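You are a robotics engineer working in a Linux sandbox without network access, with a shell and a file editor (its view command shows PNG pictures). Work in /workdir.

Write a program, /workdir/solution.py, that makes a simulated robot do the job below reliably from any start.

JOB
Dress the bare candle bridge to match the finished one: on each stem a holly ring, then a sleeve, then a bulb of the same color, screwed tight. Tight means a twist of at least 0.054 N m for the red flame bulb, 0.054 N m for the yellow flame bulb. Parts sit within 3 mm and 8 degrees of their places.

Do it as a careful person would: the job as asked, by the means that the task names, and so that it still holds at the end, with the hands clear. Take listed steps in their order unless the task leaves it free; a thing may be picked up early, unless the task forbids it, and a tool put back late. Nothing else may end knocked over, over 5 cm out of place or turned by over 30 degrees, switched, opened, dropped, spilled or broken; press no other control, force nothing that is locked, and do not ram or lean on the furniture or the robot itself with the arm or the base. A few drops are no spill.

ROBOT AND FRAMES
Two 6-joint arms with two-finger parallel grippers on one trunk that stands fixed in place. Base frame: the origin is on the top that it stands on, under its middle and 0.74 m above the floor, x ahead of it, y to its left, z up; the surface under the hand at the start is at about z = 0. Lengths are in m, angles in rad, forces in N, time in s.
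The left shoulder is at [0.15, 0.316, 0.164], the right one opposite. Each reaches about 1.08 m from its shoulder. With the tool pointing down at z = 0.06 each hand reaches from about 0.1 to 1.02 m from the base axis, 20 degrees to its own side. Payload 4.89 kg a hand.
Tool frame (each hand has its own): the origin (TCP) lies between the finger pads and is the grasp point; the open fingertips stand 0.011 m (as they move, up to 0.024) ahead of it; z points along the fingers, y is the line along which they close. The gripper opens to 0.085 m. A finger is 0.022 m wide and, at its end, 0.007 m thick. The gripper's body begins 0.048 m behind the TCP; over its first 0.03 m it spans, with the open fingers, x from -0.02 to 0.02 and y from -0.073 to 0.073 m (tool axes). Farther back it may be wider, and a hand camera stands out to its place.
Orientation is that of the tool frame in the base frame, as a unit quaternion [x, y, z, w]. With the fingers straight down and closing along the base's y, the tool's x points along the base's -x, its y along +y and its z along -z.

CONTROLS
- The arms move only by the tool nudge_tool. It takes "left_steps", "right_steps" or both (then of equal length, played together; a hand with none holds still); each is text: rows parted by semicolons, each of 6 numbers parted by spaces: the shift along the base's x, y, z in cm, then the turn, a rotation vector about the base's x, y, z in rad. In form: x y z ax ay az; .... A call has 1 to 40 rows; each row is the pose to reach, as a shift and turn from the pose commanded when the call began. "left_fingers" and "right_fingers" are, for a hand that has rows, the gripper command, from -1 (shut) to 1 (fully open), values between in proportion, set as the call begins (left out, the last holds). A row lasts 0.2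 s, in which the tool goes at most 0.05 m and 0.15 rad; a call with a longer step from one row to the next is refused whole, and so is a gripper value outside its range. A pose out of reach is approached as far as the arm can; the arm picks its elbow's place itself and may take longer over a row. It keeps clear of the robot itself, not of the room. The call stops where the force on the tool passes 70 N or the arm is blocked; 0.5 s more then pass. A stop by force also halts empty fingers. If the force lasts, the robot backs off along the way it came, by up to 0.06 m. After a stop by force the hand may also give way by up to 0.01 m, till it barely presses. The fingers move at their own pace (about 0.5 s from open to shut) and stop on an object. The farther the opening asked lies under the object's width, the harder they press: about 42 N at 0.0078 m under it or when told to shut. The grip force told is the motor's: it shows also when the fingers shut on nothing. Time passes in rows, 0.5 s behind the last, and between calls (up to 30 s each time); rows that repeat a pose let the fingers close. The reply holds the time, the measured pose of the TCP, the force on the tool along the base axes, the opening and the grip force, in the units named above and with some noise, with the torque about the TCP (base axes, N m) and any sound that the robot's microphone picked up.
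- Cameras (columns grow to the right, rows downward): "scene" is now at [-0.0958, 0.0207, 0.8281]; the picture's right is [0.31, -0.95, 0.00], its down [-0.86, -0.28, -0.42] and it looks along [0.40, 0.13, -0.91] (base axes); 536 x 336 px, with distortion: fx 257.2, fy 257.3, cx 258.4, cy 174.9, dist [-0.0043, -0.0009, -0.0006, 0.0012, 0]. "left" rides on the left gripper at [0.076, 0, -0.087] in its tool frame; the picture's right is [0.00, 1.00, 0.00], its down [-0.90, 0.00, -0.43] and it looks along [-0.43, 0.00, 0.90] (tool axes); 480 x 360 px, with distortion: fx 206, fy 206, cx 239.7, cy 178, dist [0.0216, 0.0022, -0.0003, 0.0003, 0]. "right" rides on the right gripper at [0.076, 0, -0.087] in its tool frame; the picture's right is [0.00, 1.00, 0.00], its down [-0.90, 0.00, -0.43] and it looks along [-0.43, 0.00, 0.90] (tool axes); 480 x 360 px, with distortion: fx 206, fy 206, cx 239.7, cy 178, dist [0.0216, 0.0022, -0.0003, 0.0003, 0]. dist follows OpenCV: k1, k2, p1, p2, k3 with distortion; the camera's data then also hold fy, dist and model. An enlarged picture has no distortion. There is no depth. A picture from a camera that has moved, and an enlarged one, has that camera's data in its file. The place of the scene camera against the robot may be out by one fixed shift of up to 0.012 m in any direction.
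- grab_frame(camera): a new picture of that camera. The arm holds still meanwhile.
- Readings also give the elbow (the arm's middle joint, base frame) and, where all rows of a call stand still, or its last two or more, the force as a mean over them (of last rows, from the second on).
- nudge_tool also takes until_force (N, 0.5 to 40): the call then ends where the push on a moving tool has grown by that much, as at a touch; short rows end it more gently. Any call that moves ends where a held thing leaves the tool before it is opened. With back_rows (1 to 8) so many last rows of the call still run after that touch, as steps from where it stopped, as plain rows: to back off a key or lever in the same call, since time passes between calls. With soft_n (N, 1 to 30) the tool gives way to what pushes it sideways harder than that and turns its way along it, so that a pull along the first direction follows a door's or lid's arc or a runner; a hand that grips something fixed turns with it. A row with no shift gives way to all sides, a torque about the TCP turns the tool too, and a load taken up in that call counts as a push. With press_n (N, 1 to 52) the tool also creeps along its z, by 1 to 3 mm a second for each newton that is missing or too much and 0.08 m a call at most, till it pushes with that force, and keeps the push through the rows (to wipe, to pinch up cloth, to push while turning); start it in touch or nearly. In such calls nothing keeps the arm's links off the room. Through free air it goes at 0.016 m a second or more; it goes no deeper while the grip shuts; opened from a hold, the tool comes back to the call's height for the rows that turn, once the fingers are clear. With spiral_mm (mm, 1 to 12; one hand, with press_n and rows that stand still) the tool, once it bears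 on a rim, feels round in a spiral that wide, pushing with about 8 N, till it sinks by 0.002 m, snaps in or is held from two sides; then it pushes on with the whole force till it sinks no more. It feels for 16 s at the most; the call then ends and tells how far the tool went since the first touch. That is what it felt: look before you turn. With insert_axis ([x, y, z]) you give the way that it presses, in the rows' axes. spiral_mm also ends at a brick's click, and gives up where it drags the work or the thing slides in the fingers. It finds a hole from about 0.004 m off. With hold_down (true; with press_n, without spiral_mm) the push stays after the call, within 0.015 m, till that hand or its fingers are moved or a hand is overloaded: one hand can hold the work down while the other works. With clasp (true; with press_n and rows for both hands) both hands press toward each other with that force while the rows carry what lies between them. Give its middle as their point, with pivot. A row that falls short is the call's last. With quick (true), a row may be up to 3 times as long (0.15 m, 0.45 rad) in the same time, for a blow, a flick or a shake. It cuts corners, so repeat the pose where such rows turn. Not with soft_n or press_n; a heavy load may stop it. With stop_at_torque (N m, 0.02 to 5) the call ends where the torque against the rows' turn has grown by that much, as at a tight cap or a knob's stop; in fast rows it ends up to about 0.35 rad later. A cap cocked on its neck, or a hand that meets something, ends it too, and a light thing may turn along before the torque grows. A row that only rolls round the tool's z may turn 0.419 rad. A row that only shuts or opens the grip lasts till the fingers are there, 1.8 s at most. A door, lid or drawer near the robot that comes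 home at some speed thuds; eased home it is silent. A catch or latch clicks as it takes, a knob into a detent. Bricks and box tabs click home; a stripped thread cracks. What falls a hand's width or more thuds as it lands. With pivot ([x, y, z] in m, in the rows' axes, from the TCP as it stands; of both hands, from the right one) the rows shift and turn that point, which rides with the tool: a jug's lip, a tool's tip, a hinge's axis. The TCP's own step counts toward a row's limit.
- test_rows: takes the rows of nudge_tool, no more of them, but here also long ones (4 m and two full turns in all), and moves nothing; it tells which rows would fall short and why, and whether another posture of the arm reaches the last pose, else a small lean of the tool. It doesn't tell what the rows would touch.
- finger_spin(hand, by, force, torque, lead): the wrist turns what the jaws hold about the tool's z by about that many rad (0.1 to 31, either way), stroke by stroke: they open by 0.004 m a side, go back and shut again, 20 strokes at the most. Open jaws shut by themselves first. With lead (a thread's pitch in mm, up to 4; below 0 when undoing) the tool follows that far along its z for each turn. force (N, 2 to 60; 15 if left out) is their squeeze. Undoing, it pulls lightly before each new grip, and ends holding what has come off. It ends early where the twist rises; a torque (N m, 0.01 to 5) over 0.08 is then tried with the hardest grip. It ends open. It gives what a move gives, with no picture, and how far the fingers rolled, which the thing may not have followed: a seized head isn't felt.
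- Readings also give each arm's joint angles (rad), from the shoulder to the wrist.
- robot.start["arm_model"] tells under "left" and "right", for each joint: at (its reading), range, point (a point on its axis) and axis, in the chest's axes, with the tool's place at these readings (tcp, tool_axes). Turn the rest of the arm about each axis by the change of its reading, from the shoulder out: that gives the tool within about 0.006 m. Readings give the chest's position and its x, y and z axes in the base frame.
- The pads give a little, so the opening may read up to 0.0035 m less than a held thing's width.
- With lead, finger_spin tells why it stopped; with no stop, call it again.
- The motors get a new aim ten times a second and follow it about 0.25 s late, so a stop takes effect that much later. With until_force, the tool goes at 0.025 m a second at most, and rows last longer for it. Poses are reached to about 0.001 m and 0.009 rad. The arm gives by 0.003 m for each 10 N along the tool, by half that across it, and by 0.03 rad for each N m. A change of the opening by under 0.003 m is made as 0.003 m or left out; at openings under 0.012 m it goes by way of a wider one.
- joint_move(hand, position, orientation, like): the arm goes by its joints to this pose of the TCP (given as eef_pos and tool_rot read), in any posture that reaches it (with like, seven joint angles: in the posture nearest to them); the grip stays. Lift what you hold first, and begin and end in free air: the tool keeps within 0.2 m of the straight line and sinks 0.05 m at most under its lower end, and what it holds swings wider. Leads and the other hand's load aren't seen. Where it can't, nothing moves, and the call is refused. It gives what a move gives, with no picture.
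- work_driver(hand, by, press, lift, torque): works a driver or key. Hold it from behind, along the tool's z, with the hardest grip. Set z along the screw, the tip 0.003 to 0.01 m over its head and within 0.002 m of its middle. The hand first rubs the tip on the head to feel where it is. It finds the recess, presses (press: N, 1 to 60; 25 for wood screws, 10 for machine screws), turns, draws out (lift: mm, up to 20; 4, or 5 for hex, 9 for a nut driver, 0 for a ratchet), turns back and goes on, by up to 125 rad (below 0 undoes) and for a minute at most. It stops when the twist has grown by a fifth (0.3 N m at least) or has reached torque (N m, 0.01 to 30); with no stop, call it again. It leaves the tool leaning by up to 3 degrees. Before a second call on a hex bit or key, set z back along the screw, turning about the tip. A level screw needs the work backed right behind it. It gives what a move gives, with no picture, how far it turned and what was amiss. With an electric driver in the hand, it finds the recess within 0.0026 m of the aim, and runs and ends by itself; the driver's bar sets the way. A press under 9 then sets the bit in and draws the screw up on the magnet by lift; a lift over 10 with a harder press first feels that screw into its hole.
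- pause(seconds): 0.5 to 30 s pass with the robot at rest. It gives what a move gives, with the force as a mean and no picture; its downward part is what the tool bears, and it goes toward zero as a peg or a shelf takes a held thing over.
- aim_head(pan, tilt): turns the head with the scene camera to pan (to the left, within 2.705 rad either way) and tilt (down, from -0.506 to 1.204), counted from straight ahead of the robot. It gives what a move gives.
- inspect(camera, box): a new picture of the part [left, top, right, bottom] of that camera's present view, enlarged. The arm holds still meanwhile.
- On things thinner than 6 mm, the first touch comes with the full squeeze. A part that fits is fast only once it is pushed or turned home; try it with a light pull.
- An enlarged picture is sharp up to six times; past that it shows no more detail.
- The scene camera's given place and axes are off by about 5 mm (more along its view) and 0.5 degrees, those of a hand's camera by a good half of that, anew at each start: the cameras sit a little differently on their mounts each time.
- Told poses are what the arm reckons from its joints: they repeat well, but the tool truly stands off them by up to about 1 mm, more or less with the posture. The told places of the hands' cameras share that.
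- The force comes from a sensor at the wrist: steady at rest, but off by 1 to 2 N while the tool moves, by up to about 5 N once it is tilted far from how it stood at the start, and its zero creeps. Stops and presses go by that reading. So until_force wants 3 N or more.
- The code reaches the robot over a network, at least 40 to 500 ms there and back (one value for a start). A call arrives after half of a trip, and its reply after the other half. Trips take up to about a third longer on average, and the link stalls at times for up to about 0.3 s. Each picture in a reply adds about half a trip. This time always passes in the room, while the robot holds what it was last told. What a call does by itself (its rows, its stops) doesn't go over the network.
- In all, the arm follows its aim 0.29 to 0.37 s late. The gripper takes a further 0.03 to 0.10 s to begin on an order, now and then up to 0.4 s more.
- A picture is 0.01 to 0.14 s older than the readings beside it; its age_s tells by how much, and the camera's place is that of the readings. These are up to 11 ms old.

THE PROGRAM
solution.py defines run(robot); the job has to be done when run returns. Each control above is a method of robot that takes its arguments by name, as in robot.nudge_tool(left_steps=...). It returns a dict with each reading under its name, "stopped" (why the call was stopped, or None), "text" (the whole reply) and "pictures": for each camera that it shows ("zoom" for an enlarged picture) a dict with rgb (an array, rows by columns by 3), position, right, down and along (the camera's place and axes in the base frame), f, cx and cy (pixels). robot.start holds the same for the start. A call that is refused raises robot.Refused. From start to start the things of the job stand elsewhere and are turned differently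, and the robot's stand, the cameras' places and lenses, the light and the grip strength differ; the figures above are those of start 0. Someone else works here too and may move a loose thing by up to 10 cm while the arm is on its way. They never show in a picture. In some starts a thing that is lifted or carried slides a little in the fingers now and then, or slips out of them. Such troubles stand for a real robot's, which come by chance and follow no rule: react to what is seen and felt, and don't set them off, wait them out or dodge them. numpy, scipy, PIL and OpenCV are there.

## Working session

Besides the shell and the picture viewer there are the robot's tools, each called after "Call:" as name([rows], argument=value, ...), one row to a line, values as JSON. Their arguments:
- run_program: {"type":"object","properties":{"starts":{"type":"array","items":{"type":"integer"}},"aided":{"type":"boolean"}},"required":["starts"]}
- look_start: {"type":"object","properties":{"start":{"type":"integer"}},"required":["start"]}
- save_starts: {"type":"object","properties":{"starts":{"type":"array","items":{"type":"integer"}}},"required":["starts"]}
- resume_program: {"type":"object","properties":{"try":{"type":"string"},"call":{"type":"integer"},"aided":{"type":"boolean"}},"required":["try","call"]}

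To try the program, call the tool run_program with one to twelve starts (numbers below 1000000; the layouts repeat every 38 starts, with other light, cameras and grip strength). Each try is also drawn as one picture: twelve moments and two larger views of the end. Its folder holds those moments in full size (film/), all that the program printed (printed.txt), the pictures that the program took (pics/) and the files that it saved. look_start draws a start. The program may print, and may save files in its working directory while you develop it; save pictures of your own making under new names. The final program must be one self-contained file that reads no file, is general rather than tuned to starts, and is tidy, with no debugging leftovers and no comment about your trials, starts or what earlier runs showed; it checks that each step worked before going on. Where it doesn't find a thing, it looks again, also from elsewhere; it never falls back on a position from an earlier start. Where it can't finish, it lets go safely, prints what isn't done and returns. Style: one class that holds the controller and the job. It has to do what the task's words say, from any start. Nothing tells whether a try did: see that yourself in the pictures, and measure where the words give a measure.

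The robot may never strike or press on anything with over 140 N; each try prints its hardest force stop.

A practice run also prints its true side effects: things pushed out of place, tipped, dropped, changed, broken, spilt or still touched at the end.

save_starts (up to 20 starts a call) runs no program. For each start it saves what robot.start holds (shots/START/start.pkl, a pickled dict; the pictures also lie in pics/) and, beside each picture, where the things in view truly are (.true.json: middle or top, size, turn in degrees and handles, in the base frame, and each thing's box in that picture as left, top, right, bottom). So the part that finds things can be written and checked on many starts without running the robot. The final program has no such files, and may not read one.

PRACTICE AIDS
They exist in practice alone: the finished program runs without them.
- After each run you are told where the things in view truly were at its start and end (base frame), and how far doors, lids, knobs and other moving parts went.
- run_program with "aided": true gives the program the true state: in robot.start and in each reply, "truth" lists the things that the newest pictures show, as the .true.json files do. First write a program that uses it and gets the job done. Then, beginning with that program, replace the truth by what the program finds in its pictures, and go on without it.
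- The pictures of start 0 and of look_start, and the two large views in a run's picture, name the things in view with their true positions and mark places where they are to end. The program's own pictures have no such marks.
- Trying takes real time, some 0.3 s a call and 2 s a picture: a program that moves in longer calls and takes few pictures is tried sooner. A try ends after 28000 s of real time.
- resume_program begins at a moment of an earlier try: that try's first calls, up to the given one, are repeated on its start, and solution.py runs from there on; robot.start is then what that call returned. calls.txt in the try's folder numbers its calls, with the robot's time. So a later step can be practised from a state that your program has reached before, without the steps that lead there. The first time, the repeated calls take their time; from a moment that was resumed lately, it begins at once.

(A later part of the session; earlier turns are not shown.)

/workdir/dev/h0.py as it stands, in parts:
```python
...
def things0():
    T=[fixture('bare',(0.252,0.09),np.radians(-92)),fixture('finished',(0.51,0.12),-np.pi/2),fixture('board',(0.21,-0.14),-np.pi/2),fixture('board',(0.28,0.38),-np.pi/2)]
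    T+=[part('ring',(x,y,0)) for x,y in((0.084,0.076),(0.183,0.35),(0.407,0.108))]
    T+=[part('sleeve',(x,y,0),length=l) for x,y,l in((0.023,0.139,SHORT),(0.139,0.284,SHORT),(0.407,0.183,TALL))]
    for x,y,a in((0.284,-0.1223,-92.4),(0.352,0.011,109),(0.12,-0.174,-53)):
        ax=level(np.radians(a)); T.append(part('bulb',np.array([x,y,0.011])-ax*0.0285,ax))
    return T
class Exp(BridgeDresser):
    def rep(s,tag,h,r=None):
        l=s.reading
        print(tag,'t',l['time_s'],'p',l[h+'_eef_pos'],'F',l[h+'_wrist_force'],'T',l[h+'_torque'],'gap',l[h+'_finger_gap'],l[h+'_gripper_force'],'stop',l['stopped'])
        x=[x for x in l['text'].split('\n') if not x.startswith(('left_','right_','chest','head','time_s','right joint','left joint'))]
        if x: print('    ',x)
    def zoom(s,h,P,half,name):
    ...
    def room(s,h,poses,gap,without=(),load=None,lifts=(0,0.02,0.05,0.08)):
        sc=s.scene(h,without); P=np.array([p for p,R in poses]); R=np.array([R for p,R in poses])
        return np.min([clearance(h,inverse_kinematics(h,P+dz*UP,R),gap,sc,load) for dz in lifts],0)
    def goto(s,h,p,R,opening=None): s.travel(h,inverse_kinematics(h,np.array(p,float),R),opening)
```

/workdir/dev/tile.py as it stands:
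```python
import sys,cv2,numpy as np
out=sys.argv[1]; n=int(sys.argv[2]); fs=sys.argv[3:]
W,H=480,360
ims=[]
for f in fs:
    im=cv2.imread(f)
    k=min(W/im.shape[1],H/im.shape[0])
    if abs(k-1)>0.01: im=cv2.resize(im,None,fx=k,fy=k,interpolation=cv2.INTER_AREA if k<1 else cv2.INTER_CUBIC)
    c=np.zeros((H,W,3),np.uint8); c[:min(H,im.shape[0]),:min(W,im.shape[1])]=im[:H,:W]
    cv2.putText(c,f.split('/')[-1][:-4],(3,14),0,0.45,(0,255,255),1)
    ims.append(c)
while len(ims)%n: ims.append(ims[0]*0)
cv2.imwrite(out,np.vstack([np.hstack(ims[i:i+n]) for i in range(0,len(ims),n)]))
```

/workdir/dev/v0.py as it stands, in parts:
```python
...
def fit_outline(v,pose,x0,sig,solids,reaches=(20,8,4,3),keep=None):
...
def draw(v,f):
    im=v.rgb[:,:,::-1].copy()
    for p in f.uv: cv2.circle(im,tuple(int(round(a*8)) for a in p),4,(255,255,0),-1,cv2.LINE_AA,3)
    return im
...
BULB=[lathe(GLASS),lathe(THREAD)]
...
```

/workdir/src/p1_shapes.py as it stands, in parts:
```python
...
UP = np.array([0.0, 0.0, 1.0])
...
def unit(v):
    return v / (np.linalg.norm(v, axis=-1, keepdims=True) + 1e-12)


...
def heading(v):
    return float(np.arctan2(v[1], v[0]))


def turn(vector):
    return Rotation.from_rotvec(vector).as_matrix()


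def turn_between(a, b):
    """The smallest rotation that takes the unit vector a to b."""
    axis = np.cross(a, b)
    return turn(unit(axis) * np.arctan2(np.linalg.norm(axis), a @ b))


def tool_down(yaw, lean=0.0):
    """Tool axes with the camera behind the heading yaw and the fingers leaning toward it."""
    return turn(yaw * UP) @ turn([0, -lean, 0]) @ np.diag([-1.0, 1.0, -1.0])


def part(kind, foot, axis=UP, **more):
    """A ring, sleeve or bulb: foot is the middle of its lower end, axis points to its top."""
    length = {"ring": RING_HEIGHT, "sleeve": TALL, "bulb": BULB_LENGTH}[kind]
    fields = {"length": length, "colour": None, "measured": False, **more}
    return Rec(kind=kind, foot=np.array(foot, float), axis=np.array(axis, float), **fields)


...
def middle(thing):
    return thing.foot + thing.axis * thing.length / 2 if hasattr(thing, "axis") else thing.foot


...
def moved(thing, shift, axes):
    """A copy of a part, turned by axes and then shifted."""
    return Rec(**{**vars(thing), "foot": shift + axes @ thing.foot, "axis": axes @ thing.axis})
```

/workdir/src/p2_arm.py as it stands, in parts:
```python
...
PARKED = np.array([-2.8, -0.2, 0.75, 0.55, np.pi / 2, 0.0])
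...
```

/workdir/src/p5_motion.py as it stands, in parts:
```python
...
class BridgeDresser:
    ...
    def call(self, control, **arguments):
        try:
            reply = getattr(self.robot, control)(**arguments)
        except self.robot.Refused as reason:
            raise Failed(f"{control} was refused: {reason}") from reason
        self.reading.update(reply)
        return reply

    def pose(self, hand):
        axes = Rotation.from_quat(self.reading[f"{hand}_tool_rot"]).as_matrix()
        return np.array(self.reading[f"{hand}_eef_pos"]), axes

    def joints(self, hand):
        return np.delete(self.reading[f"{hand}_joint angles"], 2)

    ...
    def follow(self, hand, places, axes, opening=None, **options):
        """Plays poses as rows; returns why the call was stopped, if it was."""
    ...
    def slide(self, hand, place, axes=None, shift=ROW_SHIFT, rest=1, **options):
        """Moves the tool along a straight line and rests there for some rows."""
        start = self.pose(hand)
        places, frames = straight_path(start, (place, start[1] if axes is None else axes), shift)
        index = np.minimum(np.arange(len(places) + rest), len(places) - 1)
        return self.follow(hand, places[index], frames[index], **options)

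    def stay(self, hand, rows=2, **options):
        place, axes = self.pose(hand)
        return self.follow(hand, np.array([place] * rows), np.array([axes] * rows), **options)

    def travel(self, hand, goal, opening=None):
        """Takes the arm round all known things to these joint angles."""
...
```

```bash
cd /workdir; cat > dev/e6.py <<'EOF'
def run(robot):
    e=Exp(robot); e.things=things0(); e.wall=0.64
    e.travel('left',PARKED); e.rep('park','left')
    h='right'; b=e.things[-2]
    S=np.array([0.2517,0.0898,0.142])
    # measure the bulb
    R=tool_down(heading(b.axis)+np.pi,0.0)
    e.goto(h,middle(b)+0.06*UP,R,0.036)
    v=e.zoom(h,middle(b),0.04,'a_pre')
    f=fit_outline(v,lying,[*middle(b)[:2],heading(b.axis),0,0.011],np.array([0.005,0.005,0.2,0.05,0.0003]),BULB,reaches=(30,20,8,4,3))
    print(f.x,f.good); cv2.imwrite('a_fit.png',draw(v,f))
    b.foot,b.axis=f.o,f.R[:,2]
    R=tool_down(heading(b.axis)+np.pi,0.4)
    P=b.foot+0.029*b.axis-0.014*R[:,2]
    e.slide(h,P+0.03*UP,R); e.slide(h,P,R,until_force=5); e.rep('down',h)
    e.stay(h,3,opening=0.018); e.rep('grip',h)
    p,R=e.pose(h); e.things.pop(-2); load=moved(b,-R.T@p,R.T); e.load[h]=load; print(load)
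    e.slide(h,p+0.06*UP); e.rep('lift',h)
    e.zoom(h,middle(b)+0.06*UP,0.04,'b_lift')
    R=tool_down(np.pi/3,-(np.pi/2-0.4)); R=turn_between(R@load.axis,UP)@R
    e.goto(h,S+0.03*UP-R@load.foot,R); e.rep('hover',h)
    e.goto('left',S+[0.1,0.06,0.04],tool_down(-2.6,0.9))
    e.zoom(h,S+0.04*UP,0.035,'c_hover')
    e.slide(h,S+0.003*UP-R@load.foot,R,rest=2); e.rep('above',h)
    e.zoom(h,S+0.02*UP,0.03,'d_above')
    e.zoom('left',S+0.015*UP,0.02,'e_side')
    e.slide(h,S-0.015*UP-R@load.foot,R,shift=0.002,until_force=4); e.rep('in',h)
    print('foot',e.pose(h)[0]+e.pose(h)[1]@load.foot-S)
    e.zoom('left',S+0.015*UP,0.02,'f_side')
    e.stay(h,3,opening=0.036); e.rep('open',h)
    e.zoom('left',S+0.02*UP,0.035,'g_side')
EOF
cat > dev/mk.sh <<'EOF'
cat src/p1_shapes.py src/p2_arm.py src/p5_motion.py dev/v0.py dev/h0.py "$@" > solution.py
EOF
sh dev/mk.sh dev/e6.py
```

```text
(no output)
```

Call:
run_program(starts=[0], aided=true)

```text
start 0: the program crashed; ended at 30 s after 10 calls; force stops 0; side effects: none; picture: runs/010_start0/film.png
truly, at the start (base frame, m): bare candle bridge middle [0.252, 0.09, 0.071], turned -92.0 degrees; holly ring middle [0.183, 0.35, 0.006], turned 178.0 degrees; short candle sleeve middle [0.139, 0.284, 0.03], turned 103.0 degrees; holly ring middle [0.084, 0.076, 0.006], turned -19.0 degrees; tall candle sleeve middle [0.407, 0.183, 0.043], turned 55.0 degrees; holly ring middle [0.407, 0.108, 0.006], turned -20.0 degrees; short candle sleeve middle [0.023, 0.139, 0.03], turned -35.0 degrees; red flame bulb middle [0.283, -0.122, 0.011], turned 86.0 degrees; yellow flame bulb middle [0.12, -0.174, 0.011], turned 127.0 degrees; red flame bulb middle [0.352, 0.011, 0.011], turned -163.0 degrees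; finished candle bridge middle [0.51, 0.12, 0.093], turned -90.0 degrees; bulb holder middle [0.21, -0.14, 0.01], turned -90.0 degrees; peg board middle [0.28, 0.38, 0.013], turned -90.0 degrees
truly, at the end (base frame, m): bare candle bridge middle [0.252, 0.09, 0.071], turned -92.0 degrees; holly ring middle [0.084, 0.076, 0.006], turned -19.0 degrees; tall candle sleeve middle [0.407, 0.183, 0.043], turned 55.0 degrees; holly ring middle [0.407, 0.108, 0.006], turned -20.0 degrees; short candle sleeve middle [0.023, 0.139, 0.03], turned -35.0 degrees; red flame bulb middle [0.283, -0.122, 0.011], turned 86.0 degrees; yellow flame bulb middle [0.12, -0.174, 0.011], turned 127.0 degrees; red flame bulb middle [0.361, -0.075, 0.011], turned -166.0 degrees; finished candle bridge middle [0.51, 0.12, 0.093], turned -90.0 degrees; peg board middle [0.28, 0.38, 0.013], turned -90.0 degrees; bulb holder middle [0.21, -0.14, 0.01], turned -90.0 degrees
park t 5.2 p [-0.1024, 0.6202, 0.6727] F [-1.2, 0.7, -0.9] T [-0.1, -0.16, 0.0] gap 0.0853 0.0 stop None
[0.3505 0.0148 1.813  0.0127 0.011 ] 0.36231884057971014
down t 13.1 p [0.3488, 0.0207, 0.0256] F [-0.6, -1.0, 0.3] T [0.14, -0.07, 0.07] gap 0.036 0.0 stop stopped in row 3 (right hand): the force on the tool changed by as much as was asked; the commanded pose now lies on the row's line, as far along as the tool got
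     ["stopped in row 3 (right hand): the force on the tool changed by as much as was asked; the commanded pose now lies on the row's line, as far along as the tool got"]
grip t 14.8 p [0.3491, 0.0211, 0.0267] F [0.6, -0.6, 2.0] T [0.09, -0.1, 0.04] gap 0.0184 0.5 stop None
namespace(kind='bulb', foot=array([-0.0258, -0.    ,  0.0285]), axis=array([ 0.9148, -0.0036, -0.4038]), length=0.057, colour=None, measured=False)
lift t 16.5 p [0.3484, 0.0205, 0.0853] F [-0.4, -0.5, -0.7] T [0.04, -0.07, 0.03] gap 0.018 0.0 stop None
hover t 22.4 p [0.2597, 0.1037, 0.2076] F [0.8, 0.6, 0.0] T [0.05, 0.0, -0.02] gap 0.018 0.2 stop None
Traceback (most recent call last):
  File "solution.py", line 626, in run
    e.goto('left',S+[0.1,0.06,0.04],tool_down(-2.6,0.9))
    ~~~~~~^^^^^^^^^^^^^^^^^^^^^^^^^^^^^^^^^^^^^^^^^^^^^^
  File "solution.py", line 604, in goto
    def goto(s,h,p,R,opening=None): s.travel(h,inverse_kinematics(h,np.array(p,float),R),opening)
                                    ~~~~~~~~^^^^^^^^^^^^^^^^^^^^^^^^^^^^^^^^^^^^^^^^^^^^^^^^^^^^^
  File "solution.py", line 456, in travel
    stopped = self.follow(hand, arm.place, arm.axes, opening)
  File "solution.py", line 432, in follow
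    raise Failed("a pose was out of reach")
<run_path>.Failed: a pose was out of reach
```

```bash
cd /workdir; cat runs/010_start0/calls.txt; python3 dev/tile.py dev/m.png 2 runs/010_start0/a_fit.png runs/010_start0/b_lift.png runs/010_start0/film/*11* runs/010_start0/film/*10*; ls runs/010_start0/film
```

```text
1 5.2 s nudge_tool
2 8.3 s nudge_tool
3 8.6 s inspect
4 10.7 s nudge_tool
5 13.1 s nudge_tool
6 14.8 s nudge_tool
7 16.5 s nudge_tool
8 16.8 s inspect
9 22.4 s nudge_tool
10 30.3 s nudge_tool
00_0s.png
01_5s.png
02_5s.png
03_11s.png
04_11s.png
05_16s.png
06_16s.png
07_22s.png
08_22s.png
09_30s.png
10_30s.png
11_30s.png
```

View /workdir/runs/010_start0/film.png

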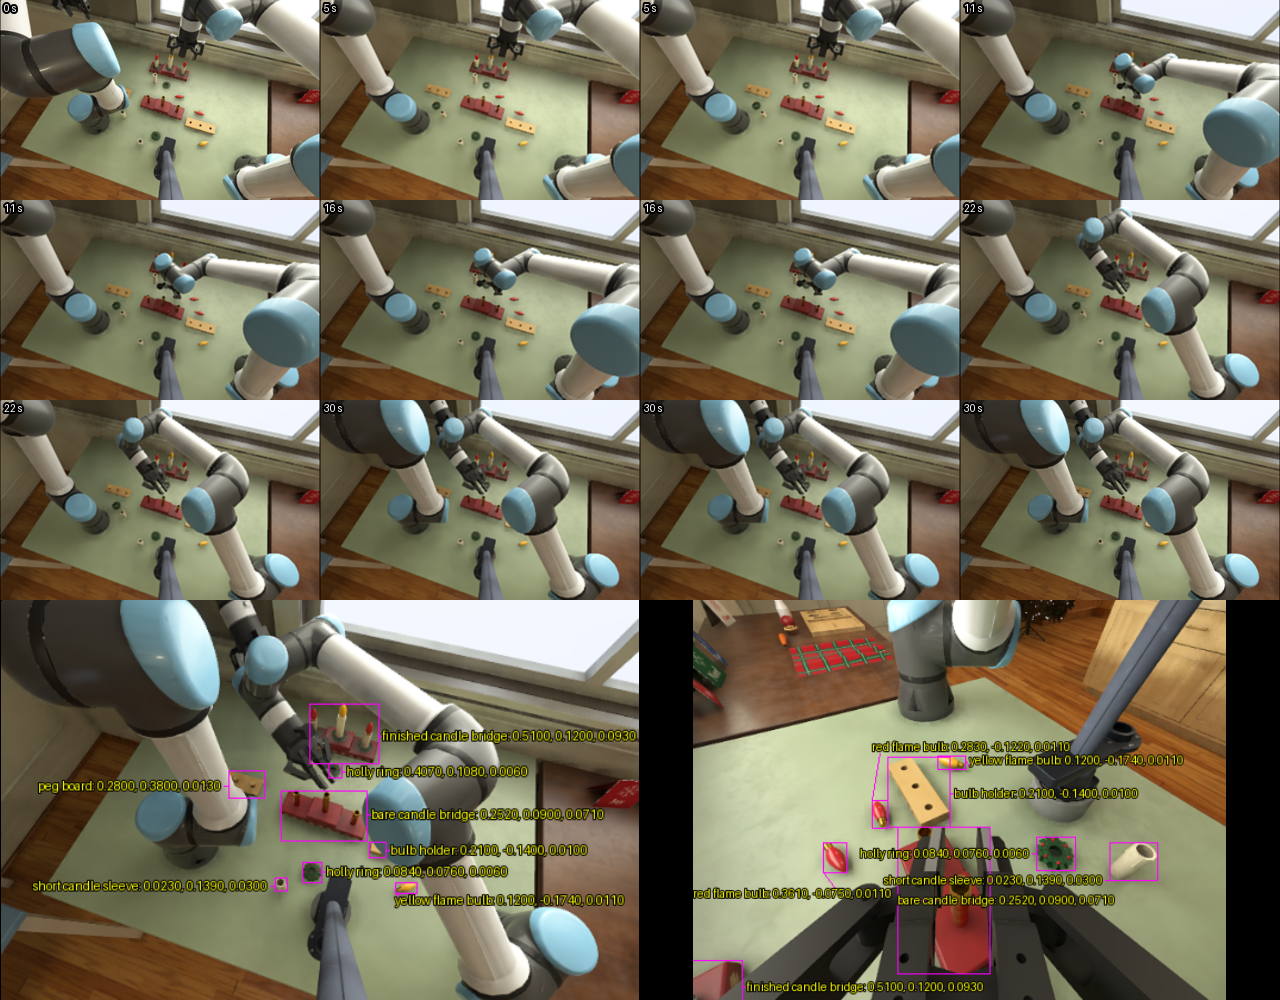

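```bash
cd /workdir; cat >> dev/h0.py <<'EOF'
    def side(s,h,P,leans=(1.0,0.8,0.6),dists=(0.15,0.19,0.24),prefer=None):
        best=[]
        for lean in leans:
            for d in dists:
                poses=[]
                for y in np.arange(24)*np.pi/12:
                    R=tool_down(y,lean); look=R@unit(CAMERA_AXES[2]-0.15*CAMERA_AXES[1])
                    poses.append((P-d*look-R@CAMERA_PLACE,R))
                r=s.room(h,poses,0.085,lifts=(0,))
                best+=[(d-0.1*lean+(0 if prefer is None else 0.2*abs(np.cos(y*np.pi/12-prefer))),poses[y]) for y in range(24) if r[y]>0.012]
        for c,(p,R) in sorted(best,key=lambda b:b[0])[:6]:
            try: return s.goto(h,p,R)
            except Failed as x: print('side',x)
EOF
cat > dev/e6.py <<'EOF'
def run(robot):
    e=Exp(robot); e.things=things0(); e.wall=0.64
    e.travel('left',PARKED); e.rep('park','left')
    h='right'; b=e.things[-2]; b.foot=b.foot+[0.009,-0.086,0]
    S=np.array([0.2517,0.0898,0.142])
    R=tool_down(heading(b.axis)+np.pi,0.0)
    e.goto(h,middle(b)+0.06*UP,R,0.05)
    r=robot.grab_frame(camera=h); print([(t['name'],t['centre']) for t in r['truth'] if 'bulb' in t['name']])
    c=min([np.array(t['centre']) for t in r['truth'] if 'red flame' in t['name']],key=lambda c:-c[0])
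    b.foot=b.foot+c-middle(b)
    e.slide(h,middle(b)+0.05*UP)
    v=e.zoom(h,middle(b),0.04,'a_pre')
    f=fit_outline(v,lying,[*middle(b)[:2],heading(b.axis),0,0.011],np.array([0.005,0.005,0.2,0.05,0.0003]),BULB,reaches=(30,20,8,4,3))
    print(f.x,f.good); cv2.imwrite('a_fit.png',draw(v,f))
    b.foot,b.axis=f.o,f.R[:,2]
    R=tool_down(heading(b.axis)+np.pi,0.4)
    P=b.foot+0.029*b.axis-0.018*R[:,2]
    e.slide(h,P+0.03*UP,R,opening=0.036); e.slide(h,P,R,until_force=5); e.rep('down',h)
    e.stay(h,3,opening=0.018); e.rep('grip',h)
    p,R=e.pose(h); e.things.pop(-2); load=moved(b,-R.T@p,R.T); e.load[h]=load; print(load)
    e.slide(h,p+0.06*UP); e.rep('lift',h)
    e.zoom(h,middle(b)+0.06*UP,0.04,'b_lift')
    R=tool_down(np.pi*7/6,-(np.pi/2-0.4)); R=turn_between(R@load.axis,UP)@R
    e.goto(h,S+0.03*UP-R@load.foot,R); e.rep('hover',h)
    e.side('left',S+0.02*UP,prefer=np.pi*7/6)
    e.zoom(h,S+0.04*UP,0.035,'c_hover')
    e.slide(h,S+0.003*UP-R@load.foot,R,rest=2); e.rep('above',h)
    e.zoom(h,S+0.02*UP,0.03,'d_above')
    e.zoom('left',S+0.015*UP,0.02,'e_side')
    e.slide(h,S-0.015*UP-R@load.foot,R,shift=0.002,until_force=4); e.rep('in',h)
    print('foot',e.pose(h)[0]+e.pose(h)[1]@load.foot-S)
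    e.zoom('left',S+0.015*UP,0.02,'f_side')
    e.stay(h,3,opening=0.036); e.rep('open',h)
    e.zoom('left',S+0.02*UP,0.035,'g_side')
EOF
sh dev/mk.sh dev/e6.py
```

```text
(no output)
```

Call:
run_program(starts=[0], aided=true)

```text
start 0: the program ran to its end; ended at 44 s after 20 calls; force stops 0; side effects: none; picture: runs/011_start0/film.png
truly, at the start (base frame, m): bare candle bridge middle [0.252, 0.09, 0.071], turned -92.0 degrees; holly ring middle [0.183, 0.35, 0.006], turned 178.0 degrees; short candle sleeve middle [0.139, 0.284, 0.03], turned 103.0 degrees; holly ring middle [0.084, 0.076, 0.006], turned -19.0 degrees; tall candle sleeve middle [0.407, 0.183, 0.043], turned 55.0 degrees; holly ring middle [0.407, 0.108, 0.006], turned -20.0 degrees; short candle sleeve middle [0.023, 0.139, 0.03], turned -35.0 degrees; red flame bulb middle [0.283, -0.122, 0.011], turned 86.0 degrees; yellow flame bulb middle [0.12, -0.174, 0.011], turned 127.0 degrees; red flame bulb middle [0.352, 0.011, 0.011], turned -163.0 degrees; finished candle bridge middle [0.51, 0.12, 0.093], turned -90.0 degrees; bulb holder middle [0.21, -0.14, 0.01], turned -90.0 degrees; peg board middle [0.28, 0.38, 0.013], turned -90.0 degrees
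truly, at the end (base frame, m): bare candle bridge middle [0.252, 0.09, 0.071], turned -92.0 degrees; holly ring middle [0.183, 0.35, 0.006], turned 178.0 degrees; short candle sleeve middle [0.139, 0.284, 0.03], turned 103.0 degrees; holly ring middle [0.084, 0.076, 0.006], turned -19.0 degrees; tall candle sleeve middle [0.407, 0.183, 0.043], turned 55.0 degrees; holly ring middle [0.407, 0.108, 0.006], turned -20.0 degrees; short candle sleeve middle [0.023, 0.139, 0.03], turned -35.0 degrees; red flame bulb middle [0.283, -0.122, 0.011], turned 86.0 degrees; yellow flame bulb middle [0.12, -0.174, 0.011], turned 127.0 degrees; red flame bulb middle [0.252, 0.09, 0.158], turned -167.0 degrees; bulb holder middle [0.21, -0.14, 0.01], turned -90.0 degrees; peg board middle [0.28, 0.38, 0.013], turned -90.0 degrees; finished candle bridge middle [0.51, 0.12, 0.093], turned -90.0 degrees
park t 5.2 p [-0.1024, 0.6202, 0.6727] F [-1.2, 0.7, -0.9] T [-0.1, -0.16, 0.0] gap 0.0853 0.0 stop None
[('red flame bulb', [0.283, -0.122, 0.011]), ('yellow flame bulb', [0.12, -0.174, 0.011]), ('red flame bulb', [0.352, 0.011, 0.011]), ('bulb holder', [0.21, -0.14, 0.01])]
      truth a_pre red flame bulb [0.352, 0.011, 0.011] -163.0 90
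[0.3516 0.0106 1.8667 0.0233 0.0109] 0.5488721804511278
down t 15.1 p [0.3496, 0.0179, 0.0269] F [-0.3, -0.8, -0.2] T [0.1, -0.06, 0.05] gap 0.036 0.0 stop None
grip t 17.0 p [0.3495, 0.0179, 0.0268] F [-0.4, -0.8, -0.2] T [0.11, -0.07, 0.06] gap 0.0211 20.2 stop None
namespace(kind='bulb', foot=array([-0.0267, -0.0001,  0.0293]), axis=array([ 0.9107, -0.0019, -0.4131]), length=0.057, colour=None, measured=False)
lift t 18.7 p [0.3495, 0.0177, 0.0869] F [-0.2, -0.8, -0.6] T [0.07, -0.04, 0.04] gap 0.0211 20.3 stop None
      truth b_lift red flame bulb [0.351, 0.011, 0.071] -162.0 90
hover t 27.4 p [0.238, 0.0816, 0.2081] F [3.1, 0.6, 0.4] T [-0.08, 0.23, 0.19] gap 0.0211 19.9 stop None
      truth c_hover red flame bulb [0.252, 0.089, 0.2] -167.0 1
above t 37.3 p [0.2379, 0.0814, 0.1821] F [2.8, 0.2, 0.6] T [-0.07, 0.25, 0.21] gap 0.0211 20.1 stop None
      truth d_above red flame bulb [0.251, 0.089, 0.174] -167.0 1
      truth e_side red flame bulb [0.251, 0.089, 0.174] -167.0 1
in t 41.3 p [0.2385, 0.0821, 0.1657] F [2.9, 0.4, 1.6] T [-0.09, 0.25, 0.19] gap 0.0211 19.8 stop stopped in row 12 (right hand): the force on the tool changed by as much as was asked; the commanded pose now lies on the row's line, as far along as the tool got
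     ["stopped in row 12 (right hand): the force on the tool changed by as much as was asked; the commanded pose now lies on the row's line, as far along as the tool got"]
foot [ 0.0005  0.0005 -0.0126]
      truth f_side red flame bulb [0.252, 0.09, 0.158] -167.0 1
open t 43.4 p [0.2385, 0.0821, 0.1657] F [2.8, 0.3, 0.6] T [-0.06, 0.22, 0.2] gap 0.0364 0.0 stop None
      truth g_side red flame bulb [0.252, 0.09, 0.158] -167.0 0
```

```bash
cd /workdir; cat runs/011_start0/calls.txt | tail -8; cd runs/011_start0; python3 ../../dev/tile.py ../../dev/m.png 3 a_fit.png b_lift.png c_hover.png d_above.png e_side.png f_side.png g_side.png
```

```text
13 35.4 s inspect
14 37.3 s nudge_tool
15 37.5 s inspect
16 37.9 s inspect
17 41.3 s nudge_tool
18 41.5 s inspect
19 43.4 s nudge_tool
20 43.6 s inspect
```

View /workdir/dev/m.png

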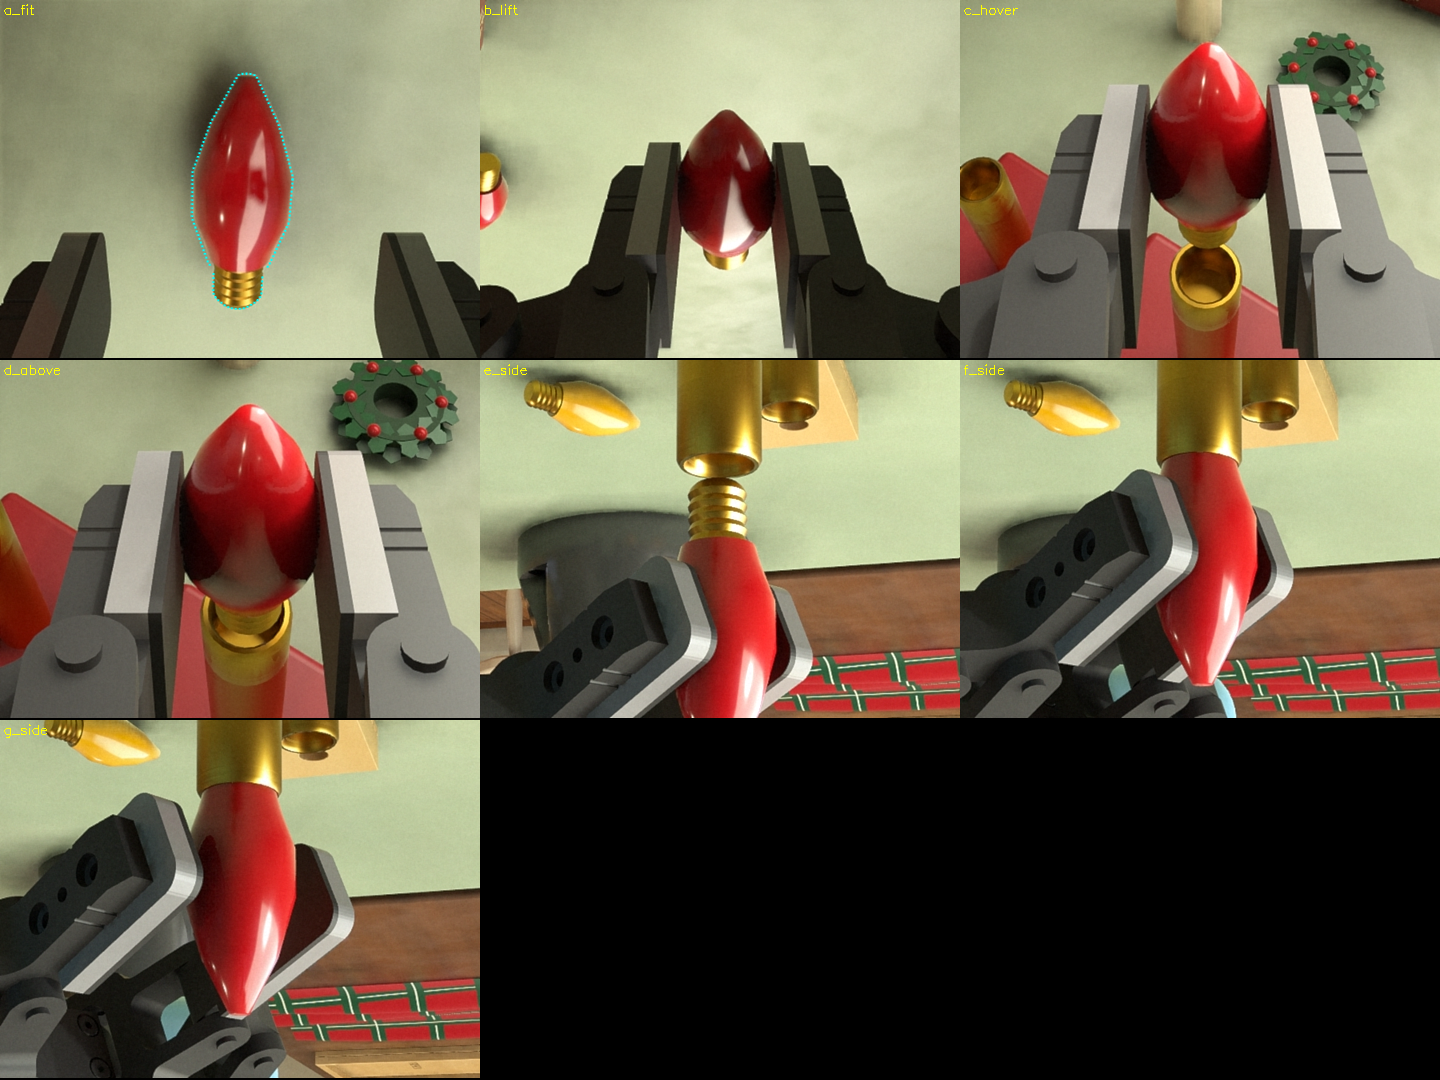

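```bash
cd /workdir; cat > dev/e7.py <<'EOF'
def run(robot):
    e=Exp(robot); e.things=things0(); e.wall=0.64; e.things.pop(-2)
    e.call('pause',seconds=0.5)
    h='right'; S=np.array([0.2520,0.0901,0.142])
    p,R=e.pose(h); e.slide(h,p-0.04*R[:,2]+0.02*UP)
    e.things.append(part('bulb',S-0.0125*UP))
    e.goto(h,S+0.09*UP,tool_down(np.pi*7/6)); 
    e.zoom(h,S+0.02*UP,0.035,'a_top')
    e.slide(h,S+0.027*UP,shift=0.02); e.rep('around',h)
    e.call('pause',seconds=1); e.rep('rest',h)
    for i in range(4):
        r=e.call('finger_spin',hand=h,by=3.0,torque=0.07,lead=1.0); e.rep('spin',h); print({k:v for k,v in r.items() if not k.startswith(('left','right','chest','text','truth'))})
        e.zoom('left',S+0.015*UP,0.03,f'b_side{i}')
EOF
sh dev/mk.sh dev/e7.py
```

```text
(no output)
```

Call:
resume_program(try="011_start0", call=19, aided=true)

```text
start 0: the program ran to its end; ended at 120 s after 14 calls; force stops 0; side effects: none; picture: runs/012_start0/film.png
truly, at the start (base frame, m): bare candle bridge middle [0.252, 0.09, 0.071], turned -92.0 degrees; holly ring middle [0.183, 0.35, 0.006], turned 178.0 degrees; short candle sleeve middle [0.139, 0.284, 0.03], turned 103.0 degrees; holly ring middle [0.084, 0.076, 0.006], turned -19.0 degrees; tall candle sleeve middle [0.407, 0.183, 0.043], turned 55.0 degrees; holly ring middle [0.407, 0.108, 0.006], turned -20.0 degrees; short candle sleeve middle [0.023, 0.139, 0.03], turned -35.0 degrees; red flame bulb middle [0.283, -0.122, 0.011], turned 86.0 degrees; yellow flame bulb middle [0.12, -0.174, 0.011], turned 127.0 degrees; red flame bulb middle [0.352, 0.011, 0.011], turned -163.0 degrees; finished candle bridge middle [0.51, 0.12, 0.093], turned -90.0 degrees; bulb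 holder middle [0.21, -0.14, 0.01], turned -90.0 degrees; peg board middle [0.28, 0.38, 0.013], turned -90.0 degrees
truly, at the end (base frame, m): bare candle bridge middle [0.252, 0.09, 0.071], turned -92.0 degrees; holly ring middle [0.084, 0.076, 0.006], turned -19.0 degrees; tall candle sleeve middle [0.407, 0.183, 0.043], turned 55.0 degrees; holly ring middle [0.407, 0.108, 0.006], turned -20.0 degrees; short candle sleeve middle [0.023, 0.139, 0.03], turned -35.0 degrees; red flame bulb middle [0.283, -0.122, 0.011], turned 86.0 degrees; yellow flame bulb middle [0.12, -0.174, 0.011], turned 127.0 degrees; red flame bulb middle [0.252, 0.089, 0.158], turned -134.0 degrees; bulb holder middle [0.21, -0.14, 0.01], turned -90.0 degrees; finished candle bridge middle [0.51, 0.12, 0.093], turned -90.0 degrees; peg board middle [0.28, 0.38, 0.013], turned -90.0 degrees
      truth a_top red flame bulb [0.252, 0.09, 0.158] -167.0 0
around t 52.3 p [0.2521, 0.0896, 0.1692] F [0.2, -0.1, 0.1] T [0.01, 0.03, 0.0] gap 0.0364 0.0 stop None
rest t 54.0 p [0.2521, 0.0896, 0.1693] F [0.2, -0.3, 0.1] T [0.04, 0.02, 0.0] gap 0.0364 0.0 stop None
spin t 62.9 p [0.2522, 0.0898, 0.1681] F [0.5, -0.3, 0.4] T [0.04, 0.08, -0.01] gap 0.0316 0.0 stop None
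     ['fingers rolled: 3.002', 'strokes: 2']
{'stopped': None, 'time_s': 62.9, 'head pan, tilt': [0.311, 1.133], 'fingers rolled': 3.002, 'strokes': 2, 'pictures': {}}
      truth b_side0 red flame bulb [0.252, 0.09, 0.158] 22.0 0
spin t 80.2 p [0.2522, 0.0896, 0.1679] F [0.1, -0.2, 0.1] T [0.01, 0.01, -0.01] gap 0.0316 0.1 stop None
     ['fingers rolled: 3.002', 'strokes: 3']
{'stopped': None, 'time_s': 80.2, 'head pan, tilt': [0.311, 1.133], 'fingers rolled': 3.002, 'strokes': 3, 'pictures': {}}
      truth b_side1 red flame bulb [0.252, 0.09, 0.158] -150.0 0
spin t 96.6 p [0.2523, 0.0895, 0.1679] F [-0.2, -0.1, -0.2] T [0.0, -0.03, 0.0] gap 0.0316 0.1 stop None
     ['fingers rolled: 3.002', 'strokes: 2']
{'stopped': None, 'time_s': 96.6, 'head pan, tilt': [0.311, 1.133], 'fingers rolled': 3.002, 'strokes': 2, 'pictures': {}}
      truth b_side2 red flame bulb [0.252, 0.09, 0.158] 38.0 0
spin t 119.2 p [0.2519, 0.0894, 0.1676] F [-0.1, -0.2, -0.4] T [0.02, -0.01, -0.01] gap 0.0316 0.0 stop None
     ['fingers rolled: 3.002', 'strokes: 3']
{'stopped': None, 'time_s': 119.2, 'head pan, tilt': [0.311, 1.133], 'fingers rolled': 3.002, 'strokes': 3, 'pictures': {}}
      truth b_side3 red flame bulb [0.252, 0.089, 0.158] -134.0 0
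```

```bash
cd /workdir; cat runs/012_start0/calls.txt | tail -16; cat > dev/e8.py <<'EOF'
def run(robot):
    e=Exp(robot); e.things=things0(); e.wall=0.64; e.things.pop(-2)
    e.call('pause',seconds=0.5)
    h='right'; S=np.array([0.2520,0.0901,0.142])
    for i in range(2):
        r=e.call('finger_spin',hand=h,by=12.0,torque=0.07,lead=1.0); e.rep('spin',h)
        e.zoom('left',S+0.005*UP,0.015,f'b_side{i}')
EOF
sh dev/mk.sh dev/e8.py
```

```text
18 41.5 s inspect
19 43.4 s nudge_tool
20 44.6 s pause
21 46.4 s nudge_tool
22 49.8 s nudge_tool
23 50.0 s inspect
24 52.3 s nudge_tool
25 54.0 s pause
26 62.9 s finger_spin
27 63.2 s inspect
28 80.2 s finger_spin
29 80.5 s inspect
30 96.6 s finger_spin
31 96.8 s inspect
32 119.2 s finger_spin
33 119.4 s inspect
```

Call:
resume_program(try="012_start0", call=32, aided=true)

```text
start 0: the program ran to its end; ended at 218 s after 5 calls; force stops 0; side effects: none; picture: runs/013_start0/film.png
truly, at the start (base frame, m): bare candle bridge middle [0.252, 0.09, 0.071], turned -92.0 degrees; holly ring middle [0.183, 0.35, 0.006], turned 178.0 degrees; short candle sleeve middle [0.139, 0.284, 0.03], turned 103.0 degrees; holly ring middle [0.084, 0.076, 0.006], turned -19.0 degrees; tall candle sleeve middle [0.407, 0.183, 0.043], turned 55.0 degrees; holly ring middle [0.407, 0.108, 0.006], turned -20.0 degrees; short candle sleeve middle [0.023, 0.139, 0.03], turned -35.0 degrees; red flame bulb middle [0.283, -0.122, 0.011], turned 86.0 degrees; yellow flame bulb middle [0.12, -0.174, 0.011], turned 127.0 degrees; red flame bulb middle [0.352, 0.011, 0.011], turned -163.0 degrees; finished candle bridge middle [0.51, 0.12, 0.093], turned -90.0 degrees; bulb holder middle [0.21, -0.14, 0.01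], turned -90.0 degrees; peg board middle [0.28, 0.38, 0.013], turned -90.0 degrees
truly, at the end (base frame, m): bare candle bridge middle [0.252, 0.09, 0.071], turned -92.0 degrees; holly ring middle [0.183, 0.35, 0.006], turned 178.0 degrees; short candle sleeve middle [0.139, 0.284, 0.03], turned 103.0 degrees; holly ring middle [0.084, 0.076, 0.006], turned -19.0 degrees; tall candle sleeve middle [0.407, 0.183, 0.043], turned 55.0 degrees; holly ring middle [0.407, 0.108, 0.006], turned -20.0 degrees; short candle sleeve middle [0.023, 0.139, 0.03], turned -35.0 degrees; red flame bulb middle [0.283, -0.122, 0.011], turned 86.0 degrees; yellow flame bulb middle [0.12, -0.174, 0.011], turned 127.0 degrees; red flame bulb middle [0.251, 0.089, 0.158], turned -69.0 degrees; bulb holder middle [0.21, -0.14, 0.01], turned -90.0 degrees; finished candle bridge middle [0.51, 0.12, 0.093], turned -90.0 degrees; peg board middle [0.28, 0.38, 0.013], turned -90.0 degrees
spin t 169.2 p [0.2521, 0.0894, 0.1682] F [0.1, 0.1, -0.1] T [-0.02, 0.01, 0.0] gap 0.0316 0.1 stop None
     ['fingers rolled: 12.008', 'strokes: 5']
      truth b_side0 red flame bulb [0.251, 0.089, 0.158] -101.0 0
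spin t 217.8 p [0.252, 0.0893, 0.1676] F [0.2, 0.4, 0.0] T [-0.07, 0.04, -0.01] gap 0.0316 0.1 stop None
     ['fingers rolled: 12.008', 'strokes: 5']
      truth b_side1 red flame bulb [0.251, 0.089, 0.158] -69.0 0
```

```bash
cd /workdir; cat runs/013_start0/printed.txt | head -30; python3 dev/tile.py dev/m.png 3 runs/012_start0/a_top.png runs/012_start0/b_side0.png runs/012_start0/b_side3.png runs/013_start0/b_side0.png runs/013_start0/b_side1.png; ls runs/013_start0 runs/005_start0
```

```text
spin t 169.2 p [0.2521, 0.0894, 0.1682] F [0.1, 0.1, -0.1] T [-0.02, 0.01, 0.0] gap 0.0316 0.1 stop None
     ['fingers rolled: 12.008', 'strokes: 5']
      truth b_side0 red flame bulb [0.251, 0.089, 0.158] -101.0 0
spin t 217.8 p [0.252, 0.0893, 0.1676] F [0.2, 0.4, 0.0] T [-0.07, 0.04, -0.01] gap 0.0316 0.1 stop None
     ['fingers rolled: 12.008', 'strokes: 5']
      truth b_side1 red flame bulb [0.251, 0.089, 0.158] -69.0 0
runs/005_start0:
bare.pkl
bare.png
bulb.pkl
bulb.png
calls.txt
film
film.png
fin.pkl
fin.png
fin2.pkl
fin2.png
holder.pkl
holder.png
peg.pkl
peg.png
pics
post.pkl
post.png
printed.txt
ring.pkl
ring.png
sleeve.pkl
sleeve.png
solution.py
stem_top.pkl
stem_top.png

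runs/013_start0:
b_side0.pkl
b_side0.png
b_side1.pkl
b_side1.png
calls.txt
film
film.png
pics
printed.txt
solution.py
```

View /workdir/dev/m.png

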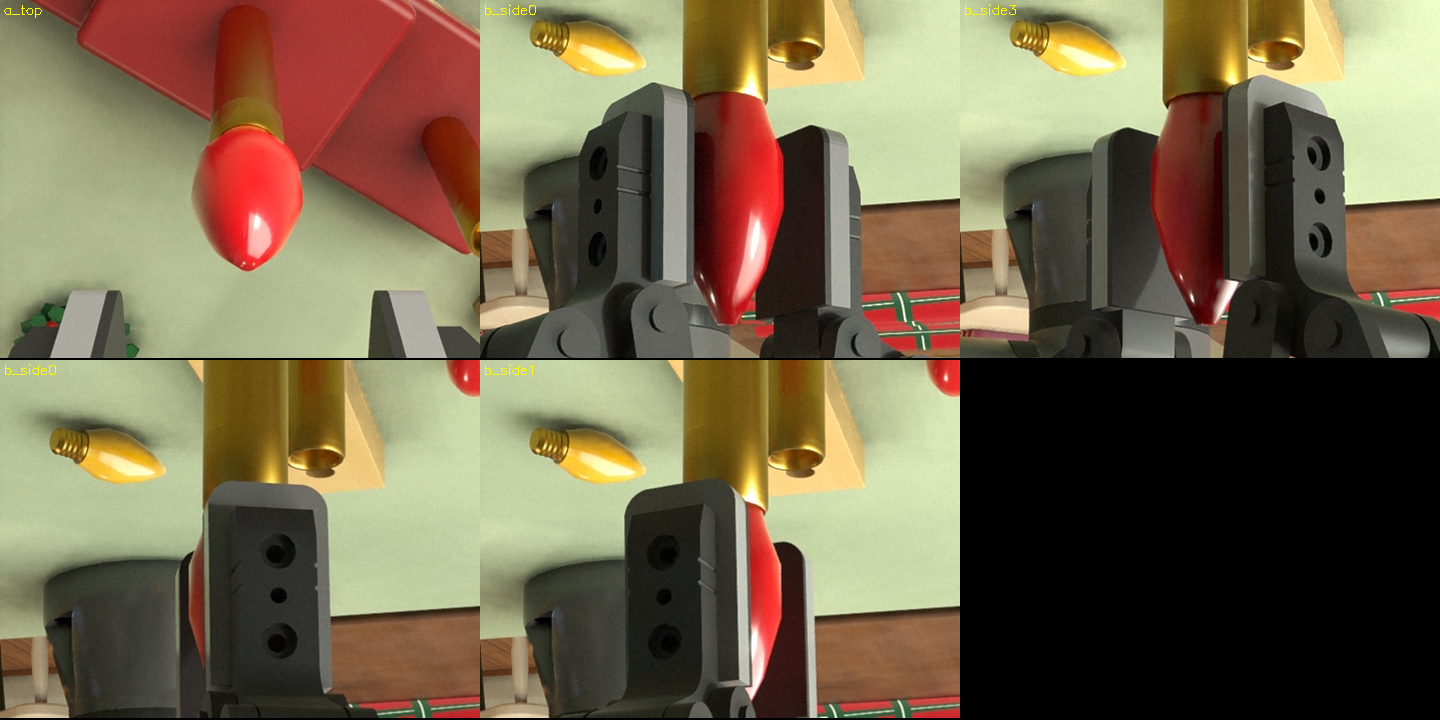

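```bash
cd /workdir; cat > dev/e9.py <<'EOF'
def run(robot):
    e=Exp(robot); e.things=things0(); e.wall=0.64; e.things.pop(-2)
    e.call('pause',seconds=0.5)
    h='right'; S=np.array([0.2520,0.0901,0.142])
    def roll(by,step=0.3,**k):
        p,R=e.pose(h); n=int(abs(by)/step)
        return e.follow(h,np.array([p]*n),np.array([R@turn([0,0,by*(i+1)/n]) for i in range(n)]),**k)
    print(e.joints(h))
    roll(-2.4); print(e.joints(h))
    e.stay(h,3,opening=0.018); e.rep('grip',h)
    roll(2.4,press_n=5); e.rep('press5',h)
    roll(2.4,press_n=15); e.rep('press15',h)
    e.zoom('left',S+0.005*UP,0.025,'a_side')
    e.slide(h,e.pose(h)[0]+0.03*UP,shift=0.004,until_force=8); e.rep('pull',h)
    e.zoom('left',S+0.015*UP,0.025,'b_side')
    if e.reading['stopped']: return
    roll(-2.4)
    S=np.array([0.2490,0.0048,0.096]); p=e.pose(h)[0]
    e.slide(h,np.r_[S[:2],p[2]]); e.slide(h,S+(0.0395+0.003)*UP); e.rep('above',h)
    e.zoom(h,S+0.015*UP,0.025,'c_top')
    e.slide(h,S+(0.0395-0.016)*UP,shift=0.002,until_force=4); e.rep('in',h); print('depth',e.pose(h)[0][2]-0.0395-S[2])
    for i in range(3):
        r=e.call('finger_spin',hand=h,by=6.0,torque=0.07,lead=2.0); e.rep('spin',h)
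        e.zoom(h,S+0.015*UP,0.025,f'd_top{i}')
        if 'rolled: 6.0' not in r['text']: break
EOF
sh dev/mk.sh dev/e9.py
```

```text
(no output)
```

Call:
resume_program(try="012_start0", call=24, aided=true)

```text
start 0: the program crashed; ended at 55 s after 2 calls; force stops 0; side effects: none; picture: runs/014_start0/film.png
truly, at the start (base frame, m): bare candle bridge middle [0.252, 0.09, 0.071], turned -92.0 degrees; holly ring middle [0.183, 0.35, 0.006], turned 178.0 degrees; short candle sleeve middle [0.139, 0.284, 0.03], turned 103.0 degrees; holly ring middle [0.084, 0.076, 0.006], turned -19.0 degrees; tall candle sleeve middle [0.407, 0.183, 0.043], turned 55.0 degrees; holly ring middle [0.407, 0.108, 0.006], turned -20.0 degrees; short candle sleeve middle [0.023, 0.139, 0.03], turned -35.0 degrees; red flame bulb middle [0.283, -0.122, 0.011], turned 86.0 degrees; yellow flame bulb middle [0.12, -0.174, 0.011], turned 127.0 degrees; red flame bulb middle [0.352, 0.011, 0.011], turned -163.0 degrees; finished candle bridge middle [0.51, 0.12, 0.093], turned -90.0 degrees; bulb holder middle [0.21, -0.14, 0.01], turned -90.0 degrees; peg board middle [0.28, 0.38, 0.013], turned -90.0 degrees
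truly, at the end (base frame, m): bare candle bridge middle [0.252, 0.09, 0.071], turned -92.0 degrees; holly ring middle [0.183, 0.35, 0.006], turned 178.0 degrees; short candle sleeve middle [0.139, 0.284, 0.03], turned 103.0 degrees; holly ring middle [0.084, 0.076, 0.006], turned -19.0 degrees; tall candle sleeve middle [0.407, 0.183, 0.043], turned 55.0 degrees; holly ring middle [0.407, 0.108, 0.006], turned -20.0 degrees; short candle sleeve middle [0.023, 0.139, 0.03], turned -35.0 degrees; red flame bulb middle [0.283, -0.122, 0.011], turned 86.0 degrees; yellow flame bulb middle [0.12, -0.174, 0.011], turned 127.0 degrees; red flame bulb middle [0.252, 0.09, 0.158], turned -167.0 degrees; bulb holder middle [0.21, -0.14, 0.01], turned -90.0 degrees; finished candle bridge middle [0.51, 0.12, 0.093], turned -90.0 degrees; peg board middle [0.28, 0.38, 0.013], turned -90.0 degrees
[ 0.963  0.176  1.845  2.025  1.573 -2.702]
Traceback (most recent call last):
  File "solution.py", line 626, in run
    roll(-2.4); print(e.joints(h))
    ~~~~^^^^^^
  File "solution.py", line 624, in roll
    return e.follow(h,np.array([p]*n),np.array([R@turn([0,0,by*(i+1)/n]) for i in range(n)]),**k)
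           ~~~~~~~~^^^^^^^^^^^^^^^^^^^^^^^^^^^^^^^^^^^^^^^^^^^^^^^^^^^^^^^^^^^^^^^^^^^^^^^^^^^^^^
  File "solution.py", line 432, in follow
    raise Failed("a pose was out of reach")
<run_path>.Failed: a pose was out of reach
```

```bash
cd /workdir; sed -i 's/^    roll(-2.4); print(e.joints(h))//; s/^    roll(-2.4)$/    roll(-4.5)/' dev/e9.py; sh dev/mk.sh dev/e9.py
```

```text
(no output)
```

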